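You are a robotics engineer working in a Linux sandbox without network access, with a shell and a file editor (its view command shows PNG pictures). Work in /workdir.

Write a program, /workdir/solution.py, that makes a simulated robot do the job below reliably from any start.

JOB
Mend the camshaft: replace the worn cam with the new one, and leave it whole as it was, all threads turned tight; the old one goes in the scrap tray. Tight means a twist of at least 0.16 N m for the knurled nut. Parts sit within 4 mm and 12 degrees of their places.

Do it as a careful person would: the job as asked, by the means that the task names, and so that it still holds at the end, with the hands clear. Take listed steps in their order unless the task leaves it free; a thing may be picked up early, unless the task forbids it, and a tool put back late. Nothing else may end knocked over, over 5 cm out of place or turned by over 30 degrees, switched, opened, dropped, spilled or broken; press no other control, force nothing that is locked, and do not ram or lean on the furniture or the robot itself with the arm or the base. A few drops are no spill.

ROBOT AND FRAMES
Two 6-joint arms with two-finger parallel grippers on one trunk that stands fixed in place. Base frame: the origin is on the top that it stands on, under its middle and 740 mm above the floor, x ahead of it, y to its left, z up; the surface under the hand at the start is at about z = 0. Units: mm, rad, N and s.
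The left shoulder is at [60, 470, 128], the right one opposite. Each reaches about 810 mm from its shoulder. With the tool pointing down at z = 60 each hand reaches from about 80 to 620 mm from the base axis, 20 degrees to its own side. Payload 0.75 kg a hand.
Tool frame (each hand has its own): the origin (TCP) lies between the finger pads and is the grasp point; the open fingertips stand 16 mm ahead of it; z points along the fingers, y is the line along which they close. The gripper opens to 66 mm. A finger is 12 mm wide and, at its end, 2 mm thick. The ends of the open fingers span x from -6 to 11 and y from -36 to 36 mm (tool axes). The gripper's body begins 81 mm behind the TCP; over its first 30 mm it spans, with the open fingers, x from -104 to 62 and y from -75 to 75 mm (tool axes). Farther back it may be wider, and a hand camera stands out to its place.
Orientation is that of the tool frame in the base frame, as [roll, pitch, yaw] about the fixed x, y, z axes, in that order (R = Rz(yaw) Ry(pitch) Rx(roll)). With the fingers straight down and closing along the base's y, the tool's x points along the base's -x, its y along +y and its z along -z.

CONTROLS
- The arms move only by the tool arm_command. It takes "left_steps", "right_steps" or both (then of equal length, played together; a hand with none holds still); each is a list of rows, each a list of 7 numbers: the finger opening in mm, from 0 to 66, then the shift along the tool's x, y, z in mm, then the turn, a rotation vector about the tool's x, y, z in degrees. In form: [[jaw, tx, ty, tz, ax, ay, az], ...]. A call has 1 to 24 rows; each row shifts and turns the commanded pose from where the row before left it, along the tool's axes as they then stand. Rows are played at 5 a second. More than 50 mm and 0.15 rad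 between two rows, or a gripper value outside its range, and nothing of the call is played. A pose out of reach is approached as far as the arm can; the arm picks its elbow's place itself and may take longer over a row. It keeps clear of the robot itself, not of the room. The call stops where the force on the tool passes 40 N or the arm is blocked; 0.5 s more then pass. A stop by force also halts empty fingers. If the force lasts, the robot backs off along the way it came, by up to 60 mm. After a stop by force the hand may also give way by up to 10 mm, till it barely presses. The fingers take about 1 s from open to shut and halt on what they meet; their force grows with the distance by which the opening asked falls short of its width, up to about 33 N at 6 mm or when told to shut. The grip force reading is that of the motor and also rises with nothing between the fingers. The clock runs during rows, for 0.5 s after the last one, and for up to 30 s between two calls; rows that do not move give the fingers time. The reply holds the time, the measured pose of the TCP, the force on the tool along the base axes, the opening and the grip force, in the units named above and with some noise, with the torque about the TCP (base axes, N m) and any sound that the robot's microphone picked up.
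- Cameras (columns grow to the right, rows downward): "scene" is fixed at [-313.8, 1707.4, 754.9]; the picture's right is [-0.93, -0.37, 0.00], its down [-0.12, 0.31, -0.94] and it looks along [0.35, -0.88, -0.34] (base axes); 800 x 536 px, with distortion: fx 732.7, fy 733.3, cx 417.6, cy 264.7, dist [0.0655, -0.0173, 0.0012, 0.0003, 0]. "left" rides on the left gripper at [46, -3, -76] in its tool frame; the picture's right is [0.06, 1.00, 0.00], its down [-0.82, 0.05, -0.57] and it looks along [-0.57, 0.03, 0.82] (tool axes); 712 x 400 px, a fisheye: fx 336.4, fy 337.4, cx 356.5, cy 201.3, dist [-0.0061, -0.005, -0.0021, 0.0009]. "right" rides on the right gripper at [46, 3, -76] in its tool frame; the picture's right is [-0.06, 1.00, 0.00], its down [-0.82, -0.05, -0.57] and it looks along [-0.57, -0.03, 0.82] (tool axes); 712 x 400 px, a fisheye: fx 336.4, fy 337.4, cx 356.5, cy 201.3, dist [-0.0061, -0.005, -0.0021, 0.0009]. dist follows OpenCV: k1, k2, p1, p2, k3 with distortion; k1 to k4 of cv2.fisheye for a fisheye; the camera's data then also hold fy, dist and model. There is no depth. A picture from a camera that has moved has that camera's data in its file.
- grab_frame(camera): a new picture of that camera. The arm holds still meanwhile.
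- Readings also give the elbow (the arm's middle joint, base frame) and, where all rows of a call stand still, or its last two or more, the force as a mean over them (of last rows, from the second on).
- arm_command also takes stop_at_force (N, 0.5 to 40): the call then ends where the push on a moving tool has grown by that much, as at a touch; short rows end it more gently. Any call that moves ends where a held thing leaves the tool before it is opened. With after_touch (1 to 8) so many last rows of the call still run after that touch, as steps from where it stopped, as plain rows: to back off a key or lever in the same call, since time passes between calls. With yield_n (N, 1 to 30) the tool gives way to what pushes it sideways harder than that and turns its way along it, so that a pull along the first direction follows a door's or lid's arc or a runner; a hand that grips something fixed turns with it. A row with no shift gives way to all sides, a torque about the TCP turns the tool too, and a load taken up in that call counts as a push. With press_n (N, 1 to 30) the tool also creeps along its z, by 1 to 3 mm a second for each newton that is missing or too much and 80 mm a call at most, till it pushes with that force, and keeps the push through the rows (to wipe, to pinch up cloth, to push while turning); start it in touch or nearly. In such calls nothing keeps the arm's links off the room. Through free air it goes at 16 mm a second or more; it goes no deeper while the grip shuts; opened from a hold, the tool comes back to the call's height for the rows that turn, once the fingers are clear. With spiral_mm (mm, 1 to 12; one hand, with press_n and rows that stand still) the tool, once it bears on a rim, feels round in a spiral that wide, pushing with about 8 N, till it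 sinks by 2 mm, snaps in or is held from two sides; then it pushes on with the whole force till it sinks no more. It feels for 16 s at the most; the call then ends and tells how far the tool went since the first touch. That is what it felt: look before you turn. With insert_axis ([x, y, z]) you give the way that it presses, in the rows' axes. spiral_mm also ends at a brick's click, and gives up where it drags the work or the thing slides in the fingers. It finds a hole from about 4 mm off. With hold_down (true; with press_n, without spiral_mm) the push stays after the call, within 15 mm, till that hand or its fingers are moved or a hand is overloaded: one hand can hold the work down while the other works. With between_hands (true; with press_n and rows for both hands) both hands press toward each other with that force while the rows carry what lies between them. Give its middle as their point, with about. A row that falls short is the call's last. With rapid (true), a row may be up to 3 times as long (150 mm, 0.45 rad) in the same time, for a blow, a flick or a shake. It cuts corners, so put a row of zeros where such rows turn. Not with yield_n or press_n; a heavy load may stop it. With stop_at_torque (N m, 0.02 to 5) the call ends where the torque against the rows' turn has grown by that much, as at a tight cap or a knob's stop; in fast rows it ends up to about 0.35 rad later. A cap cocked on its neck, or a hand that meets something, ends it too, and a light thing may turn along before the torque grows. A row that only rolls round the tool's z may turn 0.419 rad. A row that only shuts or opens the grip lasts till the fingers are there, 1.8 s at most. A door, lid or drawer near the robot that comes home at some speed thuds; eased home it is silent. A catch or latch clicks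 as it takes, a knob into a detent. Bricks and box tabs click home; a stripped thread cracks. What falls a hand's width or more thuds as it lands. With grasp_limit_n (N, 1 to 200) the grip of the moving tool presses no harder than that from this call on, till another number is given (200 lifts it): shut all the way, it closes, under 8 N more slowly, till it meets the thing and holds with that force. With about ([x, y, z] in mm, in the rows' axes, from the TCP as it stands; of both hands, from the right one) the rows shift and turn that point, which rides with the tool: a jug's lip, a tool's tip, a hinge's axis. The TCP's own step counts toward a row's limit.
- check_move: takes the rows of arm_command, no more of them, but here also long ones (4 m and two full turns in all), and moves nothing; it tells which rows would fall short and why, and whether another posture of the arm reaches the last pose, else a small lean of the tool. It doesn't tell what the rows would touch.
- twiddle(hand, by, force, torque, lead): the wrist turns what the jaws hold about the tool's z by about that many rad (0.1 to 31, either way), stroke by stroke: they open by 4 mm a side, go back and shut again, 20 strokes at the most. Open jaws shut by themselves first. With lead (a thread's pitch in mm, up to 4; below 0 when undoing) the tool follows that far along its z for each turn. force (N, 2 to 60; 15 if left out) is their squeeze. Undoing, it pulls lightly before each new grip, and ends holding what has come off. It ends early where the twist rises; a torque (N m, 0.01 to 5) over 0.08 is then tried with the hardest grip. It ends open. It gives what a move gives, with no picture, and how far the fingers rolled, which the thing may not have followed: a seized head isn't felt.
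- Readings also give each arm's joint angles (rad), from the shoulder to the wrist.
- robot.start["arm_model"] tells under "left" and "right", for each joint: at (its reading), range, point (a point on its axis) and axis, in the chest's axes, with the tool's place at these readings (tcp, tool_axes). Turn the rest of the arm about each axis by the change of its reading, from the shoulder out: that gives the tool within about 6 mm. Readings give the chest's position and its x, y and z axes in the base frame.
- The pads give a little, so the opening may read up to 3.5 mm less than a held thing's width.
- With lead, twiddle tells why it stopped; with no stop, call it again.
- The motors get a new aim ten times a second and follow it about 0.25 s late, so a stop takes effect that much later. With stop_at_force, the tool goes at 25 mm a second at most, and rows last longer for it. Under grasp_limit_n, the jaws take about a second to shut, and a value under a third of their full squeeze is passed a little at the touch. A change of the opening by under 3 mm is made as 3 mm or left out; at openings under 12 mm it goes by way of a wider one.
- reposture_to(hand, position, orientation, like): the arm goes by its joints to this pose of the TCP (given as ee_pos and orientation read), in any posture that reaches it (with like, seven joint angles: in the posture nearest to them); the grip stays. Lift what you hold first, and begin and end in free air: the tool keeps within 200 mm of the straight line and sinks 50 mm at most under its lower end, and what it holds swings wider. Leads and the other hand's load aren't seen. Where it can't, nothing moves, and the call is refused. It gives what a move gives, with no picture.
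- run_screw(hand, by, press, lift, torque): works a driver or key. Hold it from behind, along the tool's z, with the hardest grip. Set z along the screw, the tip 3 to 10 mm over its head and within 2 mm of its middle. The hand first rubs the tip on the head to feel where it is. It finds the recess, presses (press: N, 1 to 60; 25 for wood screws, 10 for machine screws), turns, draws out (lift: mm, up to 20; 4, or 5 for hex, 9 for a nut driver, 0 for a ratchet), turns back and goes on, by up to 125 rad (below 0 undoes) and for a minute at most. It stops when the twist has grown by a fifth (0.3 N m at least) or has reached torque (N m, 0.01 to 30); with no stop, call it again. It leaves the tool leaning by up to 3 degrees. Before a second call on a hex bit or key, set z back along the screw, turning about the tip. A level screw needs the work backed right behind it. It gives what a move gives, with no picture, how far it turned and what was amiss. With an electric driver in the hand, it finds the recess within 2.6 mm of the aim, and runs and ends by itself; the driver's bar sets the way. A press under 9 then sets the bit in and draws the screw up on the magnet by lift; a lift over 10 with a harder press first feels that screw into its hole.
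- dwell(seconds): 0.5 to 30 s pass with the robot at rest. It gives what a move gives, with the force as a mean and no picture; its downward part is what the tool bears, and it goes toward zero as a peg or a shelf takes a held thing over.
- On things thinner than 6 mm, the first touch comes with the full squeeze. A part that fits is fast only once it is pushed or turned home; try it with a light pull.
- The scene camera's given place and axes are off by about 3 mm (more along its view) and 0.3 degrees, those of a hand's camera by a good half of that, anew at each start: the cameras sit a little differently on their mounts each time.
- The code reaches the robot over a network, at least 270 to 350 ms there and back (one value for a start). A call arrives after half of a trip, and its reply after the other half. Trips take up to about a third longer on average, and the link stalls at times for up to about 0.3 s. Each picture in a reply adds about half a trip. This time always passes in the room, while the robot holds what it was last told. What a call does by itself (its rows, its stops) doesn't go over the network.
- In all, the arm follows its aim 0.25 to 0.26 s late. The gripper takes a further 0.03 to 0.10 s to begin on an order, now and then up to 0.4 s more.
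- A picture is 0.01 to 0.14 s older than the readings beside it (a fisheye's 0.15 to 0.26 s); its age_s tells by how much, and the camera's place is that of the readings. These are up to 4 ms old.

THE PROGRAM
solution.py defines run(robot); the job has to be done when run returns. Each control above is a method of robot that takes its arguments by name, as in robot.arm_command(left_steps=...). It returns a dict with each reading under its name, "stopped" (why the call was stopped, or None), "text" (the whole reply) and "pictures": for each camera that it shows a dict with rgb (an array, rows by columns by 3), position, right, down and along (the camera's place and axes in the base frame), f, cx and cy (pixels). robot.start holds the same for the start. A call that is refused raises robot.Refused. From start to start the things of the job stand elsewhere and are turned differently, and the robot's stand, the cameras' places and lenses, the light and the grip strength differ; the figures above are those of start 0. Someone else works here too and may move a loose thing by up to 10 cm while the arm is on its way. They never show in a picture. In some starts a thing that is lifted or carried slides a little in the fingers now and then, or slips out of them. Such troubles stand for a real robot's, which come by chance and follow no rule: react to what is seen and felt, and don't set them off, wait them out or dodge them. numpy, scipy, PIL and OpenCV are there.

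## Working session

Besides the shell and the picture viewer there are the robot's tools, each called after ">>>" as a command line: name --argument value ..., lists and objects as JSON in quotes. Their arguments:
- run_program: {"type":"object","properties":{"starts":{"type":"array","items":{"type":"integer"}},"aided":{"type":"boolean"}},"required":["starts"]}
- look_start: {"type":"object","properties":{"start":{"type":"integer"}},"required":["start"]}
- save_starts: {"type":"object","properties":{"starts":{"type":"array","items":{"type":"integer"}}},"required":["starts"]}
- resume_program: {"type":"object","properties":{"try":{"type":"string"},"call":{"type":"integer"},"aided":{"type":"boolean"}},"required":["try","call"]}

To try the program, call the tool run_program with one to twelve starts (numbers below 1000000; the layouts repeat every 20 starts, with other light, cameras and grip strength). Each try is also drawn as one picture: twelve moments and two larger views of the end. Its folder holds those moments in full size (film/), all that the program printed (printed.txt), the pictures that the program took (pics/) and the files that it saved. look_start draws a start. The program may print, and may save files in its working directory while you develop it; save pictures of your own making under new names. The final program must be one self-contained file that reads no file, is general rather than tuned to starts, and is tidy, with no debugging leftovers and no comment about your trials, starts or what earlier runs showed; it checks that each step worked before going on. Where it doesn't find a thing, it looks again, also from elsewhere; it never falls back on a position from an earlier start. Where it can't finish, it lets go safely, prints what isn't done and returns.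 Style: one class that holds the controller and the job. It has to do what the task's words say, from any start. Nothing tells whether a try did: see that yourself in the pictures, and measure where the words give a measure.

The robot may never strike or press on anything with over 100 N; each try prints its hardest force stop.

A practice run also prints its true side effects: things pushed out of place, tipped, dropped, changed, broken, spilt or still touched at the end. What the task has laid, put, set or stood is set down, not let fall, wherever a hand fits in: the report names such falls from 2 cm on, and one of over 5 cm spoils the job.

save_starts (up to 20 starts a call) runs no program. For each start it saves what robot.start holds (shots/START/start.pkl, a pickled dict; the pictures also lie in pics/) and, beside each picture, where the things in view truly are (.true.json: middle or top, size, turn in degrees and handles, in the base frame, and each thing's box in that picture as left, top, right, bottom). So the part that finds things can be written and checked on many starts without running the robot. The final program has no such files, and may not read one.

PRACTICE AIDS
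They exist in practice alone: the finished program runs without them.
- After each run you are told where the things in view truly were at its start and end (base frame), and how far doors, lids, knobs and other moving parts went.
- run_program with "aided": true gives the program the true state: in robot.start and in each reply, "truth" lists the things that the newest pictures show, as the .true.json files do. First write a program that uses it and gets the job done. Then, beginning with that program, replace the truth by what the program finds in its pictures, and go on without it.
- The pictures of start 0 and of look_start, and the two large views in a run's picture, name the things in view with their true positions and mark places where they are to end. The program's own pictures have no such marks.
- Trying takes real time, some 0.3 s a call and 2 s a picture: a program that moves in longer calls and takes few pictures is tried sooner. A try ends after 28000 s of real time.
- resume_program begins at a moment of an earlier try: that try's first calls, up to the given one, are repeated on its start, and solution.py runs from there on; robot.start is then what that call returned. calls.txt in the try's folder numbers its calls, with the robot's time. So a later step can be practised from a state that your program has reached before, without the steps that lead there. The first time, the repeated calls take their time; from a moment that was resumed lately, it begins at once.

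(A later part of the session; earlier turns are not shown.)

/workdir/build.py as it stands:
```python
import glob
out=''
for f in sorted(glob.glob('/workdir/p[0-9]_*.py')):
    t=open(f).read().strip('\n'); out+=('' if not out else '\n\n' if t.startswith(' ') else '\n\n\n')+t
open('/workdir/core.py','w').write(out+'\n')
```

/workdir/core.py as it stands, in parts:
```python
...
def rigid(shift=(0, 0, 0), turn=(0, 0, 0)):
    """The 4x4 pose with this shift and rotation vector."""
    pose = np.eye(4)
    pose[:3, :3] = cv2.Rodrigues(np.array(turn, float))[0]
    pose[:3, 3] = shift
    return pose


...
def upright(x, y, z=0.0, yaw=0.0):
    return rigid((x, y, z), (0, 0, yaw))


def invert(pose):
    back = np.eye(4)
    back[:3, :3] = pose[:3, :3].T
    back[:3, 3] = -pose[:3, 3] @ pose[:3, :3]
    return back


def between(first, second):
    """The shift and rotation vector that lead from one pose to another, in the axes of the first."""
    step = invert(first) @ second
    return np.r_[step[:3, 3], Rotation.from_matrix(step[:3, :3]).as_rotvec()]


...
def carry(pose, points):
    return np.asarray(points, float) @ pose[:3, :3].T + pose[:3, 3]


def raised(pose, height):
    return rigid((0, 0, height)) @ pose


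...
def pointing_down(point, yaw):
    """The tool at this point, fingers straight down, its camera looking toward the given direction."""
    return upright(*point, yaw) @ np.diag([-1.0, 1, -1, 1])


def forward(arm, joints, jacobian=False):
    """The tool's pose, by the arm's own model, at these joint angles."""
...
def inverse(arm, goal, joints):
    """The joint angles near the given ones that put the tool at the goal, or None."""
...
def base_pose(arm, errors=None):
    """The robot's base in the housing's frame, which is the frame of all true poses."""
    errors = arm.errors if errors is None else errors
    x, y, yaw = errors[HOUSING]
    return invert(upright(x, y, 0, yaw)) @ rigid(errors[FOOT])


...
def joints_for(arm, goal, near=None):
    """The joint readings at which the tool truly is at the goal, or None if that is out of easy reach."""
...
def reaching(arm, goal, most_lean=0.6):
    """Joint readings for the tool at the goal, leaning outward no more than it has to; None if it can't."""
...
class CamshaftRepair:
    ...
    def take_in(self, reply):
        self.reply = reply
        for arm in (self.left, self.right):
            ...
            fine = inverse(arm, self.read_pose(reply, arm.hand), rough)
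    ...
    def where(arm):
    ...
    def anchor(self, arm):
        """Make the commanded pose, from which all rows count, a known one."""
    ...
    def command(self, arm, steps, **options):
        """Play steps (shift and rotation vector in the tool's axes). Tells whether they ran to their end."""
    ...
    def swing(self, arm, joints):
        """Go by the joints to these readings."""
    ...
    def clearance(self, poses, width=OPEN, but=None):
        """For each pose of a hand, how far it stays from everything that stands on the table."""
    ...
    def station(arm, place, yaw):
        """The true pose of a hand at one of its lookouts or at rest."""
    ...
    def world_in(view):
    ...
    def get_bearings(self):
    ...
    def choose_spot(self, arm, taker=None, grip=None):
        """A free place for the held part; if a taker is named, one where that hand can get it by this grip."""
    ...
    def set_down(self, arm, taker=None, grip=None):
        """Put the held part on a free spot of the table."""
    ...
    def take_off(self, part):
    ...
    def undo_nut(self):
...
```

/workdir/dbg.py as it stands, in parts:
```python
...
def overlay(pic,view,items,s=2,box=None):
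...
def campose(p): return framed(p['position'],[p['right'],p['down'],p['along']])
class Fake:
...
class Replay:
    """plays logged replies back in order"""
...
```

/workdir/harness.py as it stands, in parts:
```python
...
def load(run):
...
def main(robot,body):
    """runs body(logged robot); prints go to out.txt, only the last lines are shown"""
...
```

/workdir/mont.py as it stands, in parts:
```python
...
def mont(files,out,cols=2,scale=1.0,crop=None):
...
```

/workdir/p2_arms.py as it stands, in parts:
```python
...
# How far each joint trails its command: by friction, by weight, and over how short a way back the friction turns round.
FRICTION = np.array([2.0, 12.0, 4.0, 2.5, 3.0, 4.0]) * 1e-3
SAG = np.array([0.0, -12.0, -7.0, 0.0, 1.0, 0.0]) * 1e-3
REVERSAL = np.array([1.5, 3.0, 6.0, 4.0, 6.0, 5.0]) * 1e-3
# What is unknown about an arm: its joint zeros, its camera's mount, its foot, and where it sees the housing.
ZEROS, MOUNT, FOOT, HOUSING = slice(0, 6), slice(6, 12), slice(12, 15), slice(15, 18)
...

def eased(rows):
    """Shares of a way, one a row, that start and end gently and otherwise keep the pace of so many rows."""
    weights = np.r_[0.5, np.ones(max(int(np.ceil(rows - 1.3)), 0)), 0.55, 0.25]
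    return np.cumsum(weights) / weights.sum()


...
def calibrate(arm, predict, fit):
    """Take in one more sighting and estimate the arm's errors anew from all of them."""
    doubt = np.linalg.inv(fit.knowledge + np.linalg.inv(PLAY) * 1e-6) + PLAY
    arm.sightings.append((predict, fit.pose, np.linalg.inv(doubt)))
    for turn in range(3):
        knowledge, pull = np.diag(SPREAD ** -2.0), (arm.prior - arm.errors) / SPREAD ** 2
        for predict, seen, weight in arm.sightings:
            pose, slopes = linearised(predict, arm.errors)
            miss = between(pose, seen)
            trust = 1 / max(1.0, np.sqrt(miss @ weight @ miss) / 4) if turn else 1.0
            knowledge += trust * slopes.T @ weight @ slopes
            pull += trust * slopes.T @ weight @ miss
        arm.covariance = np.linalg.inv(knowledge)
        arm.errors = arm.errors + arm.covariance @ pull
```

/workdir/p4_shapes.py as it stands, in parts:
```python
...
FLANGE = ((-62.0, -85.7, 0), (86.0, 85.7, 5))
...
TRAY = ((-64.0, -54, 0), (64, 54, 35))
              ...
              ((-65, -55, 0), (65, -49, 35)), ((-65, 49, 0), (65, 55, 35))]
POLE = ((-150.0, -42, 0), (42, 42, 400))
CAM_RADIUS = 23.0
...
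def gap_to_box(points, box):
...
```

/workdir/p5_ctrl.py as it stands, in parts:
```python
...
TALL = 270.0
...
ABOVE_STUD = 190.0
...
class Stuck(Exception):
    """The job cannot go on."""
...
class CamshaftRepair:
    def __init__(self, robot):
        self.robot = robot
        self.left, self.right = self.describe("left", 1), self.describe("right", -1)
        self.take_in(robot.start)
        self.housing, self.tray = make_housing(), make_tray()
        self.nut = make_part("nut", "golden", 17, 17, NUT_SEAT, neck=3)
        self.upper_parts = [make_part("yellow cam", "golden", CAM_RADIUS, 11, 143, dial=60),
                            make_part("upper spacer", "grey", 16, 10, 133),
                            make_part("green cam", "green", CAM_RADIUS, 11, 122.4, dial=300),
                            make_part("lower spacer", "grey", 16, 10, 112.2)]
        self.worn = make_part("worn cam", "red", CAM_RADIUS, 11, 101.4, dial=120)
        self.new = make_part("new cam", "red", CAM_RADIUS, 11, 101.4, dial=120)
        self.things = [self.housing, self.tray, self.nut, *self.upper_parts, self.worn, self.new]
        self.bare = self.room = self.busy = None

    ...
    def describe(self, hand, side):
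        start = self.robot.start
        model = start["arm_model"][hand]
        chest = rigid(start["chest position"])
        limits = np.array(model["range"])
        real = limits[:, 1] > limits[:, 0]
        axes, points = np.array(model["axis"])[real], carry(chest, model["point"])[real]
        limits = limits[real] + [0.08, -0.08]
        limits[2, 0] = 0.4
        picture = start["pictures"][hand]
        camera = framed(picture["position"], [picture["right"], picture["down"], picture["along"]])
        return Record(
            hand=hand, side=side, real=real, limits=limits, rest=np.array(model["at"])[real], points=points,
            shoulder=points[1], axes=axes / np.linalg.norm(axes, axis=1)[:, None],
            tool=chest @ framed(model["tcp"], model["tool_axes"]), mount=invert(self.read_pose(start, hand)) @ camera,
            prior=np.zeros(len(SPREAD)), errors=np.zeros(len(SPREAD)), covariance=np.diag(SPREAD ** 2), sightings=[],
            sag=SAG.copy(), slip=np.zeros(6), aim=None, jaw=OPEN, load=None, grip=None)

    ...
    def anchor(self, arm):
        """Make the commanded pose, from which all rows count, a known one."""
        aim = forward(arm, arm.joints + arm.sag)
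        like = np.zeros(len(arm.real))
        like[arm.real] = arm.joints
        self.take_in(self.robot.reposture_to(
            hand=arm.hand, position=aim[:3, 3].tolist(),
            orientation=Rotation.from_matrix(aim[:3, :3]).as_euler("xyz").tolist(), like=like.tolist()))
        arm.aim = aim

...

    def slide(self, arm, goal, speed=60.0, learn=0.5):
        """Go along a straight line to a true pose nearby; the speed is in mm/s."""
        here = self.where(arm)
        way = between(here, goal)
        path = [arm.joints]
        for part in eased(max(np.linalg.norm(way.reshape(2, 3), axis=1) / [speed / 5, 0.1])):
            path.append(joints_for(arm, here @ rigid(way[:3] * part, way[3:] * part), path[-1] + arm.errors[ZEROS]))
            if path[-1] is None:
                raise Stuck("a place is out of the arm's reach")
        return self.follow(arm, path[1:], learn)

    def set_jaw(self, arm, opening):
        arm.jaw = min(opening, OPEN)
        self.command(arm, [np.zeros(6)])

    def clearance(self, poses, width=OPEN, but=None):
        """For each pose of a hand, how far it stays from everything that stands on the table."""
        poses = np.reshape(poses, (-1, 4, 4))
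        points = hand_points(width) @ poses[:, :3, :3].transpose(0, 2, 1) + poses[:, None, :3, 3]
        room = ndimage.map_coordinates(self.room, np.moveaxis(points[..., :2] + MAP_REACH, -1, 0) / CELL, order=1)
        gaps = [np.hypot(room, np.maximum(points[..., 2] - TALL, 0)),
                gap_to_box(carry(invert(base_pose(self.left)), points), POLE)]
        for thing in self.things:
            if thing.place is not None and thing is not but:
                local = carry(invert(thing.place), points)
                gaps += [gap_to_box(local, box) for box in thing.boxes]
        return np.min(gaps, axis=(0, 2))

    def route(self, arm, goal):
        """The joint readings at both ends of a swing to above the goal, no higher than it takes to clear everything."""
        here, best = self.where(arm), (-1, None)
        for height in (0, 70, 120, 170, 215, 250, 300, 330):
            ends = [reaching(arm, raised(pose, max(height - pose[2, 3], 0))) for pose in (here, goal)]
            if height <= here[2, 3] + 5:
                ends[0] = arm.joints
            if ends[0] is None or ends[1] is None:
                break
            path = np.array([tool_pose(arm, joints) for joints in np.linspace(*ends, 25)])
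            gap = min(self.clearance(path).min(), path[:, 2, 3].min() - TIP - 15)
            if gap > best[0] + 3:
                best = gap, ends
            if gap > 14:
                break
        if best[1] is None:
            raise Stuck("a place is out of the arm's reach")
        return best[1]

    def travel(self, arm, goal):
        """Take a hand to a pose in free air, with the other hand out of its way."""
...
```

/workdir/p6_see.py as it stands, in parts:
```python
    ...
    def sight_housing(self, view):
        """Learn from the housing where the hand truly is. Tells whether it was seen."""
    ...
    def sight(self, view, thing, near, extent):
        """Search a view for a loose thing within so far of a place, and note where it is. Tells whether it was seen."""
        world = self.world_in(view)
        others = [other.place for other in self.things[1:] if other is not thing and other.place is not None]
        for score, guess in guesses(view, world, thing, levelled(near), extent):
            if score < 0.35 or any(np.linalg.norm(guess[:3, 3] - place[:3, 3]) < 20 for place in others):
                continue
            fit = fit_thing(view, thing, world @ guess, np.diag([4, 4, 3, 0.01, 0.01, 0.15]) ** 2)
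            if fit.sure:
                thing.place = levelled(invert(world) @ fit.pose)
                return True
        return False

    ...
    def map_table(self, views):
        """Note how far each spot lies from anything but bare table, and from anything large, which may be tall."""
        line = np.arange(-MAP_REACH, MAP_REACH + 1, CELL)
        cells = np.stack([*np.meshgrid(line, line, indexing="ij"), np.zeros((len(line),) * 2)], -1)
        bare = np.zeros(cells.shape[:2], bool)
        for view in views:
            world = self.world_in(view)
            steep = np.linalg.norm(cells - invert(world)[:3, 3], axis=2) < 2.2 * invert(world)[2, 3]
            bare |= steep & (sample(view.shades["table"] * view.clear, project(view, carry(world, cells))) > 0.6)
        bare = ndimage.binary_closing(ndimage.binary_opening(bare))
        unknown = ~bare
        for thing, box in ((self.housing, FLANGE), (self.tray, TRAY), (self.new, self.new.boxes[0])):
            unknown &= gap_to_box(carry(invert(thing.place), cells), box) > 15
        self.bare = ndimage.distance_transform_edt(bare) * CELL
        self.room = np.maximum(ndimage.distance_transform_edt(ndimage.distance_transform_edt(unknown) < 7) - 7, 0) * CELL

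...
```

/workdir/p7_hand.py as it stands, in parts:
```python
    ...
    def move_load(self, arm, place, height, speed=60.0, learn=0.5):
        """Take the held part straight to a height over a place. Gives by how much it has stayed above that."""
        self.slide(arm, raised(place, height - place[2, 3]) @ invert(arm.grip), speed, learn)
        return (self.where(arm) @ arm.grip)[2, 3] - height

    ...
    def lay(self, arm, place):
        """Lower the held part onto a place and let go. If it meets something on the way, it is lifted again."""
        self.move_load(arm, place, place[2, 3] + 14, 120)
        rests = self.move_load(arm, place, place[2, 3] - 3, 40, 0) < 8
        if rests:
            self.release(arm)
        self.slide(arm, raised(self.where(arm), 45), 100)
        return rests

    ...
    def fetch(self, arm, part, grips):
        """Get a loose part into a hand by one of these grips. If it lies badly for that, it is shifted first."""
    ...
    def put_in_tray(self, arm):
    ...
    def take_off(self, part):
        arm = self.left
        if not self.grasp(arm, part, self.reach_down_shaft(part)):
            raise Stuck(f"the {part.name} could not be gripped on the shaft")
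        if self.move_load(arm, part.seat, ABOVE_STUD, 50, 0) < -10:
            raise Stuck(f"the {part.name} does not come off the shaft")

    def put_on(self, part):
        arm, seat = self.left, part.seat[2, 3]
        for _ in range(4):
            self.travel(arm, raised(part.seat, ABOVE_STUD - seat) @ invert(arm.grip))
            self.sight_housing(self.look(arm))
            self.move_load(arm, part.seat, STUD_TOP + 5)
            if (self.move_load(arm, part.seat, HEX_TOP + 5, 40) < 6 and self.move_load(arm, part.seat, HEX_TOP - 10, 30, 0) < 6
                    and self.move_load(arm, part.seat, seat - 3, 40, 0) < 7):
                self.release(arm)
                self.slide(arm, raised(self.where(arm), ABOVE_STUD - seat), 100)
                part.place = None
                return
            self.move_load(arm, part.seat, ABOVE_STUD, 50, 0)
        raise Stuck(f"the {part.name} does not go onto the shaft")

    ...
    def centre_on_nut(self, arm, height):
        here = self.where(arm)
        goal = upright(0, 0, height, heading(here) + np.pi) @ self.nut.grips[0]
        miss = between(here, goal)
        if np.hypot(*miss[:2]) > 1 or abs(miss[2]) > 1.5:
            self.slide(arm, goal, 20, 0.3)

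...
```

```bash
cd /workdir && cat > t3.py <<'E'
from dbg import *
from harness import load
import sys,traceback
np.set_printoptions(precision=1,suppress=True,linewidth=220)
L=load(sys.argv[1]); j=CamshaftRepair(Replay(L)); of=j.follow
def follow(arm,path,learn):
    q0=arm.joints.copy(); r=of(arm,path,learn)
    cmd=inverse(arm,arm.aim,arm.joints)
    if arm.hand=='left' and j.robot.i>25: print(j.robot.i,len(path),'dq',((path[-1]-q0)*1e3).round().astype(int),'cmd-act',(cmd-arm.joints)*1e3,'err',(arm.joints-path[-1])*1e3)
    return r
j.follow=follow
L_,R=j.left,j.right
try:
    j.get_bearings(); j.undo_nut(); j.set_down(L_)
    for p in j.upper_parts: j.take_off(p); j.set_down(L_)
except Exception: 
    print(traceback.format_exc()[-300:])
    pl=j.choose_spot(L_); g=raised(pl,100)@invert(L_.grip); print(g,reaching(L_,g),joints_for(L_,g),j.clearance(g),j.clearance(j.where(L_)))
E
python3 t3.py 012_start20
```

```text
26 13 dq [  92  150 -209    7   56 1593] cmd-act [  4.3  -7.3 -10.3  -2.2   1.1   4.6] err [ 0.2  9.4 -4.2  5.4  4.2  1.8]
28 24 dq [ -187   -14    10    -9   -10 -3190] cmd-act [ -2.9 -32.    6.4   1.2  -6.2  -6.4] err [  3.4   6.3 -12.6  -4.7   4.8   4. ]
30 22 dq [ 145  -87  364    4 -274 2743] cmd-act [  4.2 -28.2   2.6  -0.8  -6.4   3.4] err [-1.1  0.  -2.4  1.8  2.1  0.6]
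32 4 dq [-53  37 -16  -2 -21 -54] cmd-act [ -3.4  -5.7 -14.3  -1.4  -4.   -9.6] err [ 3.   1.4  7.4  0.6 -1.2  5.4]
33 3 dq [ -3   1  62  -1 -71  -5] cmd-act [-3.1 -7.3  4.2 -1.4 -8.7 -7.6] err [ 1.1  2.3 -6.8 -0.1  4.2  0.7]
34 4 dq [ -1   1  42   0 -43  -1] cmd-act [-0.5 -7.8  5.  -1.2 -9.  -3.4] err [-2.   1.7 -4.2 -0.2  2.4 -3.8]
36 3 dq [ 4 -3 -5  1  5  3] cmd-act [  1.5 -19.8  -5.3   0.   -0.7   2.4] err [ 0.9  2.5  5.1 -0.8 -4.8 -5. ]
41 3 dq [-1 -1 -8  0  5 -1] cmd-act [ -1.5 -21.2  -7.8  -0.2  -3.9   0.7] err [ 1.7 -0.1  1.2 -0.3  2.5 -3. ]
66 3 dq [  1   6 -14   0  18   1] cmd-act [  1.1  -5.3 -13.8   0.    5.1   3.4] err [-0.5 -2.3  6.8 -0.3 -6.2 -4.2]
69 4 dq [  0  -2 -27   0  29   0] cmd-act [  1.9 -17.4 -11.3  -2.1  -1.5   2.6] err [-1.2  1.6  2.3  1.9  2.3 -2.1]
70 4 dq [  1  -3 -57  -2  54   2] cmd-act [  2.7 -32.4  -7.7  -2.8  -7.4   3.9] err [-0.9  3.5 -1.4  1.4  8.1 -1.7]
71 22 dq [  -34  -590   796    -1  -222 -2739] cmd-act [  6.4 -17.7   6.   -1.1 -10.5   0.2] err [ -8.1 -15.   -6.3  -1.7   1.2  -1. ]
72 4 dq [   8   67  134    2 -182    1] cmd-act [ 4.2 -4.2  0.   2.3 -2.3  6.1] err [ 1.3  1.4  2.1 -3.3 -7.5 -5.7]
74 6 dq [  -1  178  163    3 -337    6] cmd-act [ 3.6  1.   0.3  2.9 -4.7  7.6] err [-0.4 -4.5  0.8 -0.2 -1.3  0.2]
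75 4 dq [  0  54  22   0 -71   0] cmd-act [ 5.6  5.3  2.8  1.1 -8.9  8.7] err [-1.7 -6.5 -2.1  1.9  3.6 -1.1]
77 4 dq [   0 -121  -68    0  188    0] cmd-act [  3.2 -20.6 -11.6   0.4   2.8   3.5] err [ 0.8 -4.6  4.3  2.5 -2.2  4.1]
78 6 dq [   0 -159 -248    0  408    1] cmd-act [ -5.  -18.5 -12.7   3.2   0.   -4.8] err [ 8.6 -4.4  3.3 -1.8  1.7 11.1]
79 14 dq [  76  597 -833    1  234 1638] cmd-act [  0.7  -2.5 -13.    1.1  -2.3   7.4] err [-0.3  5.8  1.9  1.6  3.1 -4.6]
81 4 dq [-58 -14  43  -2 -40 -54] cmd-act [ -4.6 -38.2  16.4  -0.8 -16.2  -6.3] err [  1.1  15.1 -20.2   1.7   9.8   2.9]
82 4 dq [  -1   -7  126   -2 -123   -3] cmd-act [ -0.5 -34.3  10.7  -4.2 -10.8   1.1] err [-3.5  3.7 -4.4  3.2 -0.5 -6. ]
83 4 dq [  4   2  37  -3 -37   6] cmd-act [  2.1 -20.3   3.6   0.3  -3.7   8. ] err [-0.4 -4.1  4.8 -4.1 -7.4 -5.1]
85 7 dq [   0  -10 -143    4  157    5] cmd-act [  0.6 -21.8 -19.8   3.6   1.4   1. ] err [ 1.3 -8.3 17.9 -2.9 -2.7  7.7]
86 18 dq [  320  -457   662     2  -211 -1780] cmd-act [  6.7 -18.9   5.1   1.3  -6.6   0.7] err [ -4.7 -11.5   1.    0.6  -0.7  -0. ]
87 4 dq [   5   67  128   -1 -185    0] cmd-act [ 4.8 -0.3  1.5  1.1 -3.9  2.8] err [-1.  -1.5  4.2  0.1 -3.2 -2. ]
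89 6 dq [   4  185  134   -2 -305  -74] cmd-act [ 5.9  4.9 -0.6 -1.4 -9.   1.1] err [-1.6 -5.9  4.1  1.2  3.5  0.6]
90 4 dq [  2  51  16  -1 -68   0] cmd-act [  5.6  15.3   2.9  -1.1 -20.3   4. ] err [ -0.5 -13.4  -1.4  -0.6  13.1  -2.6]
92 4 dq [   0 -109  -62    0  171    0] cmd-act [  4.3 -19.8 -10.5  -0.5  -2.1   3.6] err [ 0.9 -2.3  4.  -1.2  0.9 -2. ]
93 4 dq [   0 -101 -112    0  214    0] cmd-act [  1.4 -16.6 -13.3   4.6  -0.9   2.1] err [ 3.3 -4.3  4.8 -5.7 -0.7  0.4]
94 14 dq [-292  377 -787    7  395 1363] cmd-act [ -0.1  -3.7 -15.7   0.3   2.6   7.5] err [-0.8  8.9  4.8  5.5 -3.9  2.7]
96 4 dq [-53  29 -25  -6 -14 -56] cmd-act [ -3.4  -2.9 -15.7   0.5  -1.6  -5.5] err [ 2.8  4.6  2.9 -0.4 -4.1  6.6]
97 4 dq [  -3    8  130    0 -141   -7] cmd-act [-1.7 -9.7  8.8  1.4 -9.7 -0.6] err [ -0.3   9.  -15.   -0.9   6.   -1.6]
98 4 dq [  0  -2  46   1 -44   2] cmd-act [ -1.  -15.3   4.3   3.2  -5.5   0.7] err [-0.4  1.6 -3.1 -1.6 -1.2 -0.8]
100 8 dq [  -1  -19 -163   -1  185    0] cmd-act [ -1.8 -23.8 -23.7  -0.2   7.4   0.6] err [ 0.2 -6.1 18.5  2.1 -7.5 -0.1]
101 10 dq [ 610 -620  803   -2 -188 -437] cmd-act [  1.4 -12.9   2.9  -0.1 -13.5  -1.6] err [  0.9 -17.   -0.1   0.5   7.4   0.6]
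102 4 dq [  -1   73  137    0 -201   -1] cmd-act [-2.2 12.5 -8.6  0.7 -9.9 -1.6] err [  3.  -11.6  11.4  -0.7   0.8   0.5]
104 6 dq [  -3  199  156    1 -355   -1] cmd-act [ -4.    7.9  -0.3   2.5 -14.1   0.5] err [ 0.5 -1.2 -2.6 -1.6  4.7 -1.9]
105 4 dq [ -1  54  25   2 -80   2] cmd-act [  0.4  14.1   5.1   4.5 -27.4   1.9] err [-4.1 -6.8 -6.7 -1.8 15.6 -0.9]
107 4 dq [   0 -125  -70   -3  194    4] cmd-act [  0.2  -8.7 -14.9   0.3  -3.2   1.5] err [-3.9 -8.   5.3  0.9 -2.6  2.5]
108 9 dq [ -577   399 -1012   -14   633   -55] cmd-act [  4.7   2.  -26.2  -3.4   1.8   8.2] err [-6.5  9.3 14.   3.9 -6.3 -9.9]
110 4 dq [-27  65 -83  -4   2 -23] cmd-act [ -1.8  -6.3 -10.8   1.4  -6.8  -4. ] err [ 2.6 13.9 -7.1 -2.4  4.9  6.3]
111 5 dq [  -3    4  167    2 -183   -6] cmd-act [-2.6  1.8 -5.5  5.  -6.6  0.4] err [ 2.1 -1.1 -0.8 -3.2 -3.8 -1.3]
112 4 dq [ -2   9  30   3 -33   1] cmd-act [-1.9 -2.2 -0.4  0.2 -4.1  2.4] err [ 0.3  3.4 -5.5  5.2 -4.4 -1.6]
114 9 dq [   4  -31 -185   -2  220    1] cmd-act [  6.  -30.2 -12.1  -0.7  -2.    3.9] err [-3.7  5.7  1.   2.3  1.7 -1.9]
^^^^^^^^^^^^^^^^^^^^^^^^^^^^^
  File "/workdir/core.py", line 780, in travel
    start, end = self.route(arm, goal)
                 ~~~~~~~~~~^^^^^^^^^^^
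  File "/workdir/core.py", line 771, in route
    raise Stuck("a place is out of the arm's reach")
core.Stuck: a place is out of the arm's reach

[[  -1.    -0.     0.  -268. ]
 [  -0.     1.     0.    75. ]
 [   0.     0.    -1.   117.5]
 [   0.     0.     0.     1. ]] [ 1.8 -0.1  2.   0.   1.2  1.8] [ 1.8 -0.1  2.   0.   1.2  1.8] [38.5] [14.8]
```

```bash
cd /workdir && cat > solution.py <<'E'
for f in ('core','harness'): exec(open('/workdir/%s.py'%f).read())
def run(robot): main(robot,body)
def body(r):
    j=CamshaftRepair(r); L=j.left; j.anchor(L); j.anchor(j.right)
    j.swing(j.right, reaching(j.right, j.station(j.right, REST, -0.5)))
    q0=reaching(L,pointing_down((120,200,300),0)); j.swing(L,q0)
    q0=reaching(L,pointing_down((60,150,190),0)) if 0 else reaching(L,pointing_down((60,110,230),0)); j.swing(L,q0)
    c=inverse(L,L.aim,L.joints); D=[]
    def go(c,tag,rows=1):
        c0=inverse(L,L.aim,L.joints); aim=L.aim; st=[]
        for k in range(rows):
            g=forward(L,c0+(c-c0)*(k+1)/rows); st.append(between(aim,g)); aim=g
        j.command(L,st); D.append((tag,c.copy(),L.joints.copy()))
    for k,step in ((0,2e-3),(1,5e-3),(2,4e-3)):
        for s in [1]*10+[0]*2+[-1]*14+[0]*2+[1]*8+[-4]*4+[4]*4:
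            c[k]+=s*step; go(c,k)
    for s in [1]*10+[0]*2+[-1]*14+[0]*2+[1]*8+[-4]*4+[4]*4:
        c[3:]+=s*2e-3; go(c,3)
    pickle.dump(D,open('d.pkl','wb'))
E
```

```text
(no output)
```

>>> run_program --starts '[20]' --aided true

```text
start 20: the program ran to its end; ended at 190 s after 181 calls; force stops 0; side effects: none; picture: runs/013_start20/film.png
truly, at the start (base frame, mm): blue cam middle [241.0, 90.0, 65.0], turned -90.0 degrees; white cam middle [247.0, 94.0, 86.0], turned 150.0 degrees; new cam middle [215.0, -130.0, 6.0], turned 144.0 degrees; green cam middle [243.0, 94.0, 128.0], turned -150.0 degrees; yellow cam middle [243.0, 87.0, 149.0], turned -30.0 degrees; knurled nut middle [245.0, 90.0, 165.0], turned -90.0 degrees; worn cam middle [247.0, 87.0, 107.0], turned 30.0 degrees; scrap tray top [415.0, -130.0, 4.0], turned -110.0 degrees; cam switch housing middle [257.0, 90.0, 85.0], turned -90.0 degrees; scrap tray middle [415.0, -130.0, 18.0], turned -110.0 degrees; timing chart middle [409.0, 460.0, 133.0], turned -108.0 degrees
truly, at the end (base frame, mm): blue cam middle [241.0, 90.0, 65.0], turned -90.0 degrees; white cam middle [247.0, 94.0, 86.0], turned 150.0 degrees; new cam middle [215.0, -130.0, 6.0], turned 144.0 degrees; green cam middle [243.0, 94.0, 128.0], turned -150.0 degrees; yellow cam middle [243.0, 87.0, 149.0], turned -30.0 degrees; knurled nut middle [245.0, 90.0, 165.0], turned -90.0 degrees; worn cam middle [247.0, 87.0, 107.0], turned 30.0 degrees; scrap tray top [415.0, -130.0, 4.0], turned -110.0 degrees; cam switch housing middle [257.0, 90.0, 85.0], turned -90.0 degrees
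```

```bash
cd /workdir && python3 - <<'E'
import pickle,numpy as np
D=pickle.load(open('runs/013_start20/d.pkl','rb'))
np.set_printoptions(linewidth=250)
for tag,ks in ((0,[0]),(1,[1,2]),(2,[2,1]),(3,[3,4,5])):
    C=np.array([c for t,c,q in D if t==tag])*1e3; Q=np.array([q for t,c,q in D if t==tag])*1e3
    print('cmd',ks[0],' '.join('%3.0f'%v for v in C[:,ks[0]]-C[0,ks[0]]))
    for k in ks: print('act',k,' '.join('%3.0f'%v for v in Q[:,k]-C[0,k]))
E
```

```text
cmd 0   0   2   4   6   8  10  12  14  16  18  18  18  16  14  12  10   8   6   4   2   0  -2  -4  -6  -8 -10 -10 -10  -8  -6  -4  -2   0   2   4   6  -2 -10 -18 -26 -18 -10  -2   6
act 0  -7  -4  -1   0   3   6   9   9  11  11  11  11  11  11  11  11  10   9   8   1   0  -2  -5  -6  -5  -8  -8  -8  -9  -9  -7  -3  -3  -1   1   1   0 -10 -19 -27 -25 -13  -4   1
cmd 1   0   5  10  15  20  25  30  35  40  45  45  45  40  35  30  25  20  15  10   5   0  -5 -10 -15 -20 -25 -25 -25 -20 -15 -10  -5   0   5  10  15  -5 -25 -45 -65 -45 -25  -5  15
act 1   6   7  12  24  25  26  30  37  41  54  55  54  54  55  54  49  49  44  36  30  27  20  16  11   3   3   3   3   2   2   2   2   1  12  15  14  17   1 -18 -40 -40 -24  -7  11
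act 2   9   9  10   7   7   7   7   8   8   8   6   8   7   6   6   6   6   7   5   8   8   7   7   5   7   7   6   6   6   6   6   6   7   6   5   6   5   6   5   5   3   4   5   7
cmd 2   0   4   8  12  16  20  24  28  32  36  36  36  32  28  24  20  16  12   8   4   0  -4  -8 -12 -16 -20 -20 -20 -16 -12  -8  -4   0   4   8  12  -4 -20 -36 -52 -36 -20  -4  12
act 2   4   5   8  13  15  25  26  34  37  38  37  38  38  37  28  26  24  19  13   9   8   6   4  -3  -8  -8  -9  -9  -8  -9  -8  -1   3   3   6  14  10  -5 -24 -39 -33 -20  -1  13
act 1   3   3   3   3   4   4   3   4   4   4   5   5   7   7  11  12  13  13  13  13  13  13  13  13  13  13  13  12  12  12  12  12  13  13  13  13  12  12  13  12  12  12  12  12
cmd 3   0   2   4   6   8  10  12  14  16  18  18  18  16  14  12  10   8   6   4   2   0  -2  -4  -6  -8 -10 -10 -10  -8  -6  -4  -2   0   2   4   6  -2 -10 -18 -26 -18 -10  -2   6
act 3  -5  -0  -0   7   7   8   9  10  15  15  15  15  15  15  15  13  12  12   3   3   3   3  -5  -5  -6  -8  -8  -8  -8  -8  -6  -6  -2  -2   0   0  -0  -7 -12 -26 -22 -17  -3   3
act 4  -5  -2  -3   5   5   4   5  10  20  20  20  20  20  21  21  12  13  11   4   1   0   0  -0  -0  -2  -7  -7  -9  -9  -9  -5  -5  -5  -1  -0   2   2  -6 -11 -25 -26 -13  -7   8
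act 5  -5   2   3   3   3   6   8  12  14  18  18  18  18  18  18  13  10   7   8   2  -1  -1  -4  -4  -8  -8  -8  -8  -8  -5  -5  -5  -2  -1   5   5  -2 -12 -17 -18 -19 -12  -9   2
```

```bash
cd /workdir && cat > fr.py <<'E'
from dbg import *
from harness import load
import sys,glob
def extract(run):
    L=load(run); j=CamshaftRepair(Fake(L[0][2])); D={'left':[],'right':[]}
    for n,k,r in L[1:]:
        if n=='reposture_to':
            a=getattr(j,k['hand']); a.aim=rigid(k['position'],Rotation.from_euler('xyz',k['orientation']).as_rotvec()); j.take_in(r)
        if n=='arm_command':
            h='left' if 'left_steps' in k else 'right'; a=getattr(j,h); q0=a.joints.copy()
            for row in k[h+'_steps']: a.aim=a.aim@rigid(row[1:4],np.radians(row[4:]))
            j.take_in(r); c=inverse(a,a.aim,a.joints)
            if c is not None and not r['stopped'] and forward(a,a.joints)[2,3]>25 and (r[h+'_width']>60 or forward(a,a.joints)[2,3]>195 or forward(a,a.joints)[2,3]<100):
                P=forward(a,a.joints); D[h].append(np.r_[a.joints-q0,c-a.joints,np.hypot(*(P[:2,3]-a.shoulder[:2])),len(k[h+'_steps']),a.joints])
    return {h:np.array(v) for h,v in D.items() if len(v)}
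if __name__=='__main__':
    S=[]
    for run in sys.argv[1:]:
        for h,D in extract(run).items(): S.append((run,h,D))
    pickle.dump(S,open('fr.pkl','wb'))
    for k in range(6):
        print('joint',k)
        for run,h,D in S:
            m=abs(D[:,k])>0.015
            if m.sum()<14: continue
            r=(D[m,12]-400)/100; s=np.sign(D[m,k]); A=np.c_[np.ones(m.sum()),s,r,s*r]; y=D[m,6+k]*1e3
            x=np.linalg.lstsq(A,y,rcond=None)[0]; print('  ',run,h,m.sum(),x,'%.1f'%np.std(y-A@x))
E
python3 fr.py 010_start20 010_start25 010_start28 010_start33 012_start20
```

```text
joint 0
   012_start20 left 15 [ 1.14  2.35 -1.12 -0.07] 2.7
joint 1
   010_start20 left 31 [-10.65   6.16  -2.41   0.26] 2.8
   010_start25 left 36 [-14.96  12.11  -4.48   3.49] 3.3
   010_start28 left 19 [-15.83  12.87  -4.49   3.89] 1.7
   010_start33 left 36 [-12.26  10.22  -3.58   3.07] 4.6
   012_start20 left 25 [-14.39  11.09  -5.63   0.44] 3.3
joint 2
   010_start20 left 36 [-7.92  7.03  0.47 -1.76] 3.5
   010_start25 left 38 [-8.02  7.94  1.01 -0.33] 5.7
   010_start28 left 23 [-6.15  8.58  0.9  -0.31] 3.6
   010_start33 left 39 [-13.87   8.16  -1.64  -0.86] 8.6
   012_start20 left 32 [-5.87 10.3   0.39  1.45] 5.3
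joint 3
joint 4
   010_start20 left 38 [ 0.45  2.64  0.06 -0.83] 3.8
   010_start25 left 39 [ 1.    4.71 -0.85  0.05] 3.7
   010_start28 left 28 [-1.47  3.96 -0.08 -0.18] 3.8
   010_start33 left 40 [4.02 3.48 1.76 0.12] 4.8
   012_start20 left 31 [-3.22  3.46  0.37  0.47] 4.2
joint 5
   010_start20 left 17 [-0.18  3.96 -0.46 -0.95] 3.8
   010_start25 left 18 [ 0.67  3.48 -0.1   0.13] 4.5
   010_start33 left 17 [-0.2   3.16  0.27  1.06] 3.2
   012_start20 left 16 [ 1.16  4.51 -1.62  0.81] 3.8
```

```bash
cd /workdir && cat > t4.py <<'E'
from dbg import *
from harness import load
L=load('011_start34'); j=CamshaftRepair(Replay(L)); V=[]; ol=j.look
def look(a):
    v=ol(a); v.pic=L[j.robot.i][2]['pictures'][a.hand]; V.append(v); return v
j.look=look; j.get_bearings(); ims=[]
for v in (V[1],V[2],V[7],V[8]):
    w=j.world_in(v)@base_pose(v.arm)
    pts=np.array([[x,0,z] for x in range(-250,51,50) for z in range(0,401,50)],float)
    ims.append(overlay(v.pic,v,[(w,pts,(0,255,255)),(w,pts[pts[:,0]==0],(0,0,255)),(w,pts[pts[:,2]==200],(255,0,0))],1.2))
mont(ims,'v/a.jpg',2)
st=pickle.load(open('shots/0/start.pkl','rb')); p=st['pictures']['scene']; C=campose(p)
for u in ((553,315),(553,290),(563,262),(600,180),(635,100),(645,20),(620,35)):
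    d=C[:3,:3]@[(u[0]-p['cx'])/p['f'],(u[1]-p['cy'])/p['f'],1]; print(u,C[:3,3]-d*C[1,3]/d[1])
E
python3 t4.py
```

```text
(553, 315) [-7.77 -0.   11.85]
(553, 290) [-3.56  0.   79.16]
(563, 262) [-23.43   0.   155.92]
(600, 180) [-95.33   0.   367.21]
(635, 100) [-156.1     0.    552.57]
(645, 20) [-160.5     0.    720.22]
(620, 35) [-111.43    0.    689.  ]
```

View /workdir/v/a.jpg

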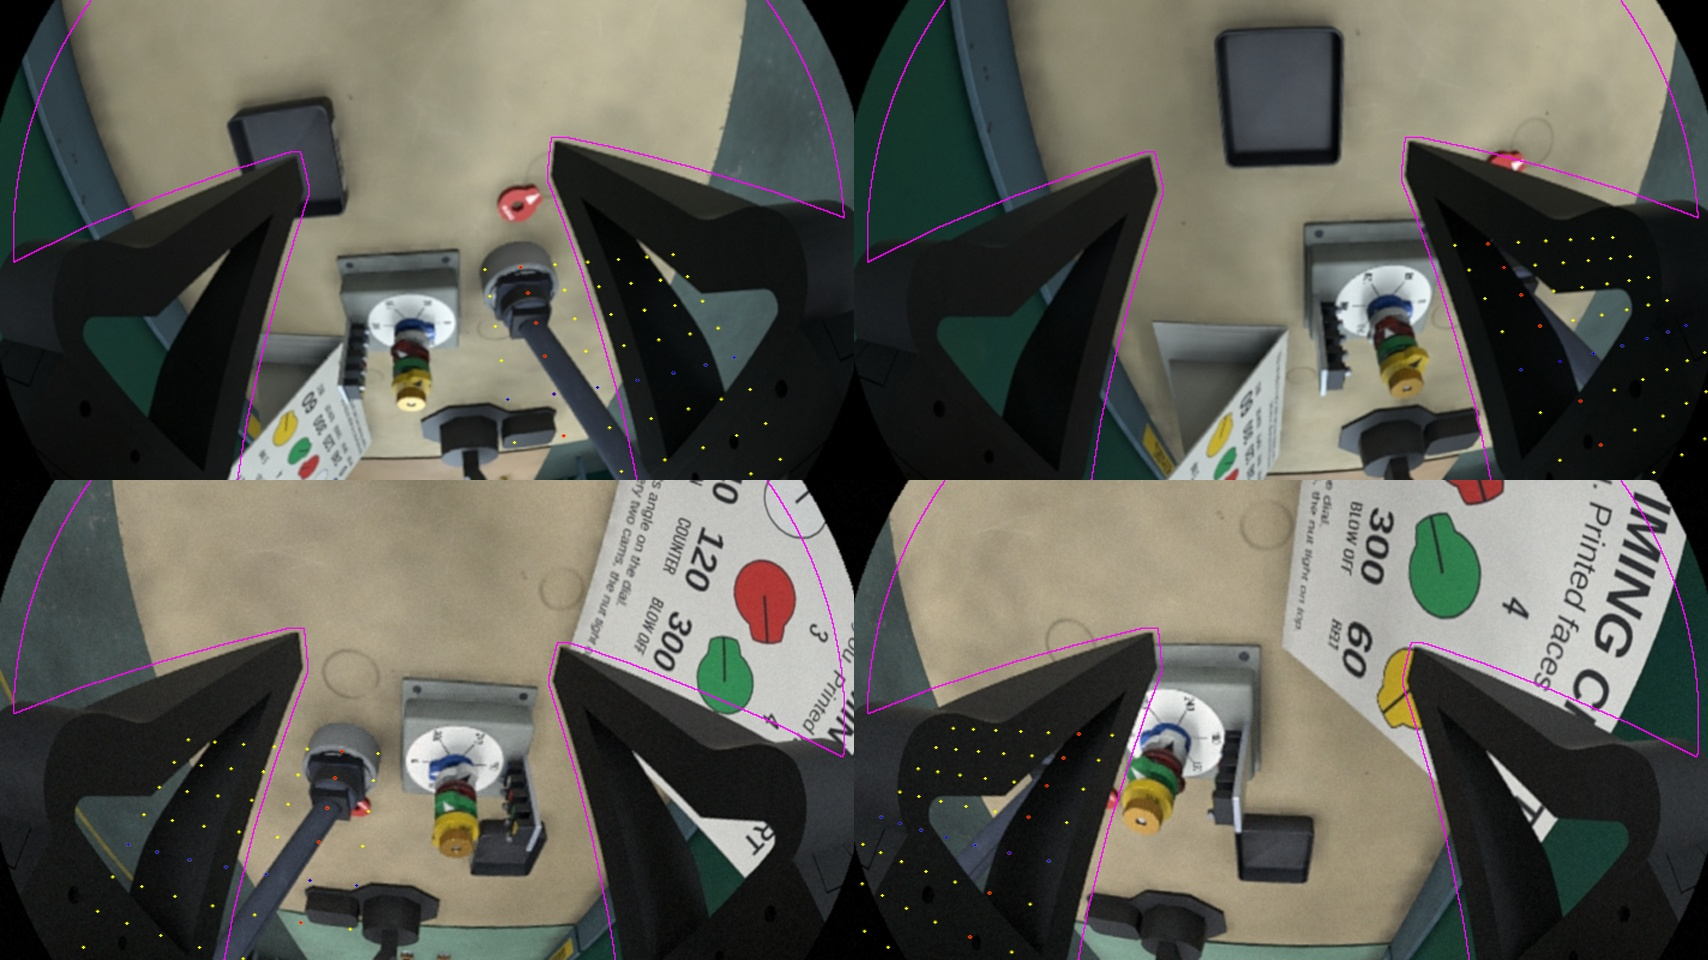

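```bash
cd /workdir && python3 - <<'E'
def sub(f,*pairs):
    s=open(f).read()
    for a,b in zip(pairs[::2],pairs[1::2]):
        assert a in s,(f,a); s=s.replace(a,b)
    open(f,'w').write(s)
import inspect
open('ed.py','w').write('''def sub(f,*pairs):
    s=open(f).read()
    for a,b in zip(pairs[::2],pairs[1::2]):
        assert a in s,(f,a); s=s.replace(a,b)
    open(f,'w').write(s)
def between_marks(f,a,b,new):
    s=open(f).read(); i=s.index(a); k=s.index(b,i) if b else len(s); open(f,'w').write(s[:i]+new+s[k:])
''')
from ed import *
sub('p2_arms.py','FRICTION = np.array([2.0, 12.0, 4.0, 2.5, 3.0, 4.0])','FRICTION = np.array([2.5, 11.0, 8.0, 2.0, 3.6, 3.8])',
'SAG = np.array([0.0, -12.0, -7.0, 0.0, 1.0, 0.0])','SAG = np.array([0.0, -14.0, -7.5, 0.0, 0.0, 0.0])',
'REVERSAL = np.array([1.5, 3.0, 6.0, 4.0, 6.0, 5.0])','REVERSAL = np.array([2.0, 6.0, 6.0, 4.0, 6.0, 5.0])',
'''def eased(''','''def burden(arm, joints):
    """The share of its usual sag and friction that each joint has in this posture."""
    return np.array([1, np.linalg.norm(forward(arm, joints)[:2, 3] - arm.shoulder[:2]) / 400, 1, 1, 1, 1])


def eased(''')
sub('p4_shapes.py','POLE = ((-150.0, -42, 0), (42, 42, 400))','''# The robot's own post, in the base frame.
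POST = [((-42, -42, 0), (42, 42, 50)), ((-32, -28, 0), (28, 28, 120)),
        ((-55, -16, 0), (6, 16, 200)), ((-130, -16, 0), (-20, 16, 420))]''')
sub('p5_ctrl.py','sag=SAG.copy(), slip=np.zeros(6),','sag=SAG.copy(), friction=FRICTION.copy(),',
'aim = forward(arm, arm.joints + arm.sag)','aim = forward(arm, arm.joints + arm.sag * burden(arm, arm.joints))',
'''        self.things = [self.housing, self.tray, self.nut, *self.upper_parts, self.worn, self.new]
''','''        self.post = Record(radius=42, boxes=POST, place=None)
        self.things = [self.housing, self.post, self.tray, self.nut, *self.upper_parts, self.worn, self.new]
''',
'''        gaps = [np.hypot(room, np.maximum(points[..., 2] - TALL, 0)),
                gap_to_box(carry(invert(base_pose(self.left)), points), POLE)]
''','''        gaps = [np.hypot(room, np.maximum(points[..., 2] - TALL, 0))]
''','here, best = self.where(arm), (-1, None)','here, best = self.where(arm), (-np.inf, None)')
between_marks('p5_ctrl.py','    def follow(','    def set_jaw','''    def follow(self, arm, path, free=True):
        """Run through joint readings, aiming beyond each by the joints' sag and friction.

        What a hand misses by in free air corrects the figures for these.
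        """
        steps, start, aim = [], arm.joints, arm.aim
        joints, slip = start, np.zeros(6)
        for after in path:
            slip = np.clip(slip + (after - joints) / REVERSAL, -1, 1)
            goal = forward(arm, after + (arm.sag + arm.friction * slip) * burden(arm, after))
            for parts in range(int(max(np.linalg.norm(between(aim, goal).reshape(2, 3), axis=1) / [48, 0.145])) + 1, 0, -1):
                steps.append(between(aim, goal) / parts)
                aim = aim @ rigid(steps[-1][:3], steps[-1][3:])
            joints = after
        done = self.command(arm, steps)
        if done and free:
            miss = np.clip(joints - arm.joints, -0.015, 0.015) * (abs(joints - start) > 0.015)
            arm.sag += 0.15 * miss
            arm.friction = np.clip(arm.friction + 0.15 * miss * slip, FRICTION / 2, FRICTION * 2)
        return done

    def swing(self, arm, joints):
        """Go by the joints to these readings."""
        trace = [forward(arm, q) for q in np.linspace(arm.joints, joints, 7)]
        size = sum(np.linalg.norm(between(*pair).reshape(2, 3), axis=1) for pair in zip(trace, trace[1:]))
        return self.follow(arm, [arm.joints + part * (joints - arm.joints) for part in eased(max(size / [42, 0.135]))])

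    def slide(self, arm, goal, speed=60.0, free=True):
        """Go along a straight line to a true pose nearby; the speed is in mm/s."""
        here = self.where(arm)
        way = between(here, goal)
        path = [arm.joints]
        for part in eased(max(np.linalg.norm(way.reshape(2, 3), axis=1) / [speed / 5, 0.1])):
            path.append(joints_for(arm, here @ rigid(way[:3] * part, way[3:] * part), path[-1] + arm.errors[ZEROS]))
            if path[-1] is None:
                raise Stuck("a place is out of the arm's reach")
        return self.follow(arm, path[1:], free)

''')
sub('p6_see.py','for other in self.things[1:] if','for other in self.things if',
'''        for thing, box in ((self.housing, FLANGE), (self.tray, TRAY), (self.new, self.new.boxes[0])):''',
'''        self.post.place = base_pose(self.left)
        for thing, box in ((self.housing, FLANGE), (self.post, POST[0]), (self.tray, TRAY), (self.new, self.new.boxes[0])):''')
sub('p7_hand.py','speed=60.0, learn=0.5):','speed=60.0, free=True):','speed, learn)','speed, free)',', 40, 0)',', 40, False)',', 50, 0)',', 50, False)',', 30, 0)',', 30, False)',', 20, 0.3)',', 20)')
E
python3 build.py
cat > solution.py <<'E'
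for f in ('core','harness','trace'): exec(open('/workdir/%s.py'%f).read())
def run(robot): main(robot,body)
def body(r):
    j=CamshaftRepair(r); trace(j); j.get_bearings(); L,R=j.left,j.right
    j.undo_nut(); j.set_down(L)
    for p in j.upper_parts: j.take_off(p); j.set_down(L)
    j.take_off(j.worn); j.set_down(L,R,j.worn.any_grips[0])
    j.fetch(R,j.worn,j.worn.any_grips); j.put_in_tray(R)
    for p in [j.new]+j.upper_parts[::-1]: j.fetch(L,p,p.grips); j.put_on(p)
    j.fetch(L,j.nut,j.nut.grips); j.travel(L,upright(0,0,ABOVE_STUD)@invert(L.grip)); j.sight_housing(j.look(L))
    pickle.dump({h:{k:v for k,v in vars(a).items() if k not in('sightings','load')} for h,a in(('left',L),('right',R))},open('arms.pkl','wb'))
E
```

```text
(no output)
```

>>> run_program --starts '[20,25,34]' --aided true

```text
start 20: the program ran to its end; ended at 205 s after 103 calls; force stops 1, the hardest at 44 N; side effects: none; picture: runs/014_start20/film.png
truly, at the start (base frame, mm): blue cam middle [241.0, 90.0, 65.0], turned -90.0 degrees; white cam middle [247.0, 94.0, 86.0], turned 150.0 degrees; new cam middle [215.0, -130.0, 6.0], turned 144.0 degrees; green cam middle [243.0, 94.0, 128.0], turned -150.0 degrees; yellow cam middle [243.0, 87.0, 149.0], turned -30.0 degrees; knurled nut middle [245.0, 90.0, 165.0], turned -90.0 degrees; worn cam middle [247.0, 87.0, 107.0], turned 30.0 degrees; scrap tray top [415.0, -130.0, 4.0], turned -110.0 degrees; cam switch housing middle [257.0, 90.0, 85.0], turned -90.0 degrees; scrap tray middle [415.0, -130.0, 18.0], turned -110.0 degrees; timing chart middle [409.0, 460.0, 133.0], turned -108.0 degrees
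truly, at the end (base frame, mm): blue cam middle [241.0, 90.0, 65.0], turned -90.0 degrees; white cam middle [247.0, 94.0, 86.0], turned 150.0 degrees; new cam middle [215.0, -130.0, 6.0], turned 144.0 degrees; green cam middle [243.0, 93.0, 128.0], turned -150.0 degrees; cam spacer middle [245.0, 90.0, 138.0], turned -90.0 degrees; yellow cam middle [93.0, 198.0, 6.0], turned -151.0 degrees; knurled nut middle [170.0, 255.0, 9.0], turned 158.0 degrees; worn cam middle [247.0, 87.0, 107.0], turned 30.0 degrees; scrap tray top [415.0, -130.0, 4.0], turned -110.0 degrees; cam switch housing middle [257.0, 90.0, 85.0], turned -90.0 degrees; scrap tray middle [415.0, -130.0, 18.0], turned -110.0 degrees; timing chart middle [409.0, 460.0, 133.0], turned -108.0 degrees
  File "<string>", line 1101, in take_off
<run_path>.Stuck: the upper spacer could not be gripped on the shaft

start 25: the program ran to its end; ended at 392 s after 190 calls; force stops 0; side effects: cs cam worn is still touched; picture: runs/014_start25/film.png
truly, at the start (base frame, mm): blue cam middle [241.0, -10.0, 65.0], turned -90.0 degrees; cam spacer middle [245.0, -10.0, 76.0], turned -90.0 degrees; white cam middle [247.0, -6.0, 86.0], turned 150.0 degrees; cam spacer middle [245.0, -10.0, 97.0], turned -90.0 degrees; new cam middle [190.0, -198.0, 6.0], turned -7.0 degrees; cam spacer middle [245.0, -10.0, 117.0], turned -90.0 degrees; green cam middle [243.0, -6.0, 128.0], turned -150.0 degrees; cam spacer middle [245.0, -10.0, 138.0], turned -90.0 degrees; yellow cam middle [243.0, -13.0, 149.0], turned -30.0 degrees; knurled nut middle [245.0, -10.0, 165.0], turned -90.0 degrees; worn cam middle [247.0, -13.0, 107.0], turned 30.0 degrees; scrap tray top [366.0, -218.0, 4.0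], turned -122.0 degrees; scrap tray middle [366.0, -218.0, 18.0], turned -122.0 degrees; timing chart middle [494.0, 265.0, 133.0], turned -93.0 degrees; cam switch housing middle [257.0, -10.0, 85.0], turned -90.0 degrees
truly, at the end (base frame, mm): blue cam middle [241.0, -10.0, 65.0], turned -90.0 degrees; cam spacer middle [245.0, -10.0, 76.0], turned -90.0 degrees; white cam middle [247.0, -7.0, 86.0], turned 150.0 degrees; cam spacer middle [245.0, -10.0, 97.0], turned -90.0 degrees; new cam middle [190.0, -198.0, 6.0], turned -7.0 degrees; cam spacer middle [91.0, 103.0, 5.0], turned -32.0 degrees; green cam middle [78.0, 200.0, 6.0], turned -178.0 degrees; cam spacer middle [244.0, 153.0, 5.0], turned -90.0 degrees; yellow cam middle [181.0, 258.0, 6.0], turned -121.0 degrees; knurled nut middle [169.0, 182.0, 9.0], turned 147.0 degrees; worn cam middle [183.0, 20.0, 229.0], turned 7.0 degrees; scrap tray top [366.0, -218.0, 4.0], turned -122.0 degrees; cam switch housing middle [257.0, -10.0, 85.0], turned -90.0 degrees; scrap tray middle [366.0, -218.0, 18.0], turned -122.0 degrees; timing chart middle [494.0, 265.0, 133.0], turned -93.0 degrees
  File "<string>", line 1082, in put_in_tray
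<run_path>.Stuck: the worn cam could not be put in the scrap tray

start 34: the program ran to its end; ended at 206 s after 101 calls; force stops 1, the hardest at 45 N; side effects: none; picture: runs/014_start34/film.png
truly, at the start (base frame, mm): blue cam middle [141.0, 40.0, 65.0], turned -90.0 degrees; white cam middle [147.0, 43.0, 86.0], turned 150.0 degrees; cam spacer middle [145.0, 40.0, 97.0], turned -90.0 degrees; new cam middle [4.0, -112.0, 6.0], turned -58.0 degrees; green cam middle [143.0, 43.0, 128.0], turned -150.0 degrees; cam spacer middle [145.0, 40.0, 138.0], turned -90.0 degrees; yellow cam middle [143.0, 37.0, 149.0], turned -30.0 degrees; knurled nut middle [145.0, 40.0, 165.0], turned -90.0 degrees; worn cam middle [147.0, 37.0, 107.0], turned 30.0 degrees; scrap tray top [257.0, -194.0, 4.0], turned -90.0 degrees; cam switch housing middle [157.0, 40.0, 85.0], turned -90.0 degrees; scrap tray middle [257.0, -194.0, 18.0], turned -90.0 degrees; timing chart middle [370.0, 327.0, 133.0], turned -94.0 degrees
truly, at the end (base frame, mm): blue cam middle [141.0, 40.0, 65.0], turned -90.0 degrees; cam spacer middle [145.0, 40.0, 76.0], turned -90.0 degrees; white cam middle [147.0, 43.0, 86.0], turned 150.0 degrees; cam spacer middle [145.0, 40.0, 97.0], turned -90.0 degrees; new cam middle [4.0, -112.0, 6.0], turned -58.0 degrees; green cam middle [143.0, 43.0, 128.0], turned -149.0 degrees; cam spacer middle [145.0, 40.0, 138.0], turned -89.0 degrees; yellow cam middle [52.0, 268.0, 6.0], turned -149.0 degrees; knurled nut middle [114.0, 207.0, 9.0], turned 126.0 degrees; worn cam middle [147.0, 37.0, 107.0], turned 30.0 degrees; cam switch housing middle [157.0, 40.0, 85.0], turned -90.0 degrees; scrap tray middle [257.0,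 -194.0, 18.0], turned -90.0 degrees; timing chart middle [370.0, 327.0, 133.0], turned -94.0 degrees
  File "<string>", line 1101, in take_off
<run_path>.Stuck: the upper spacer could not be gripped on the shaft
```

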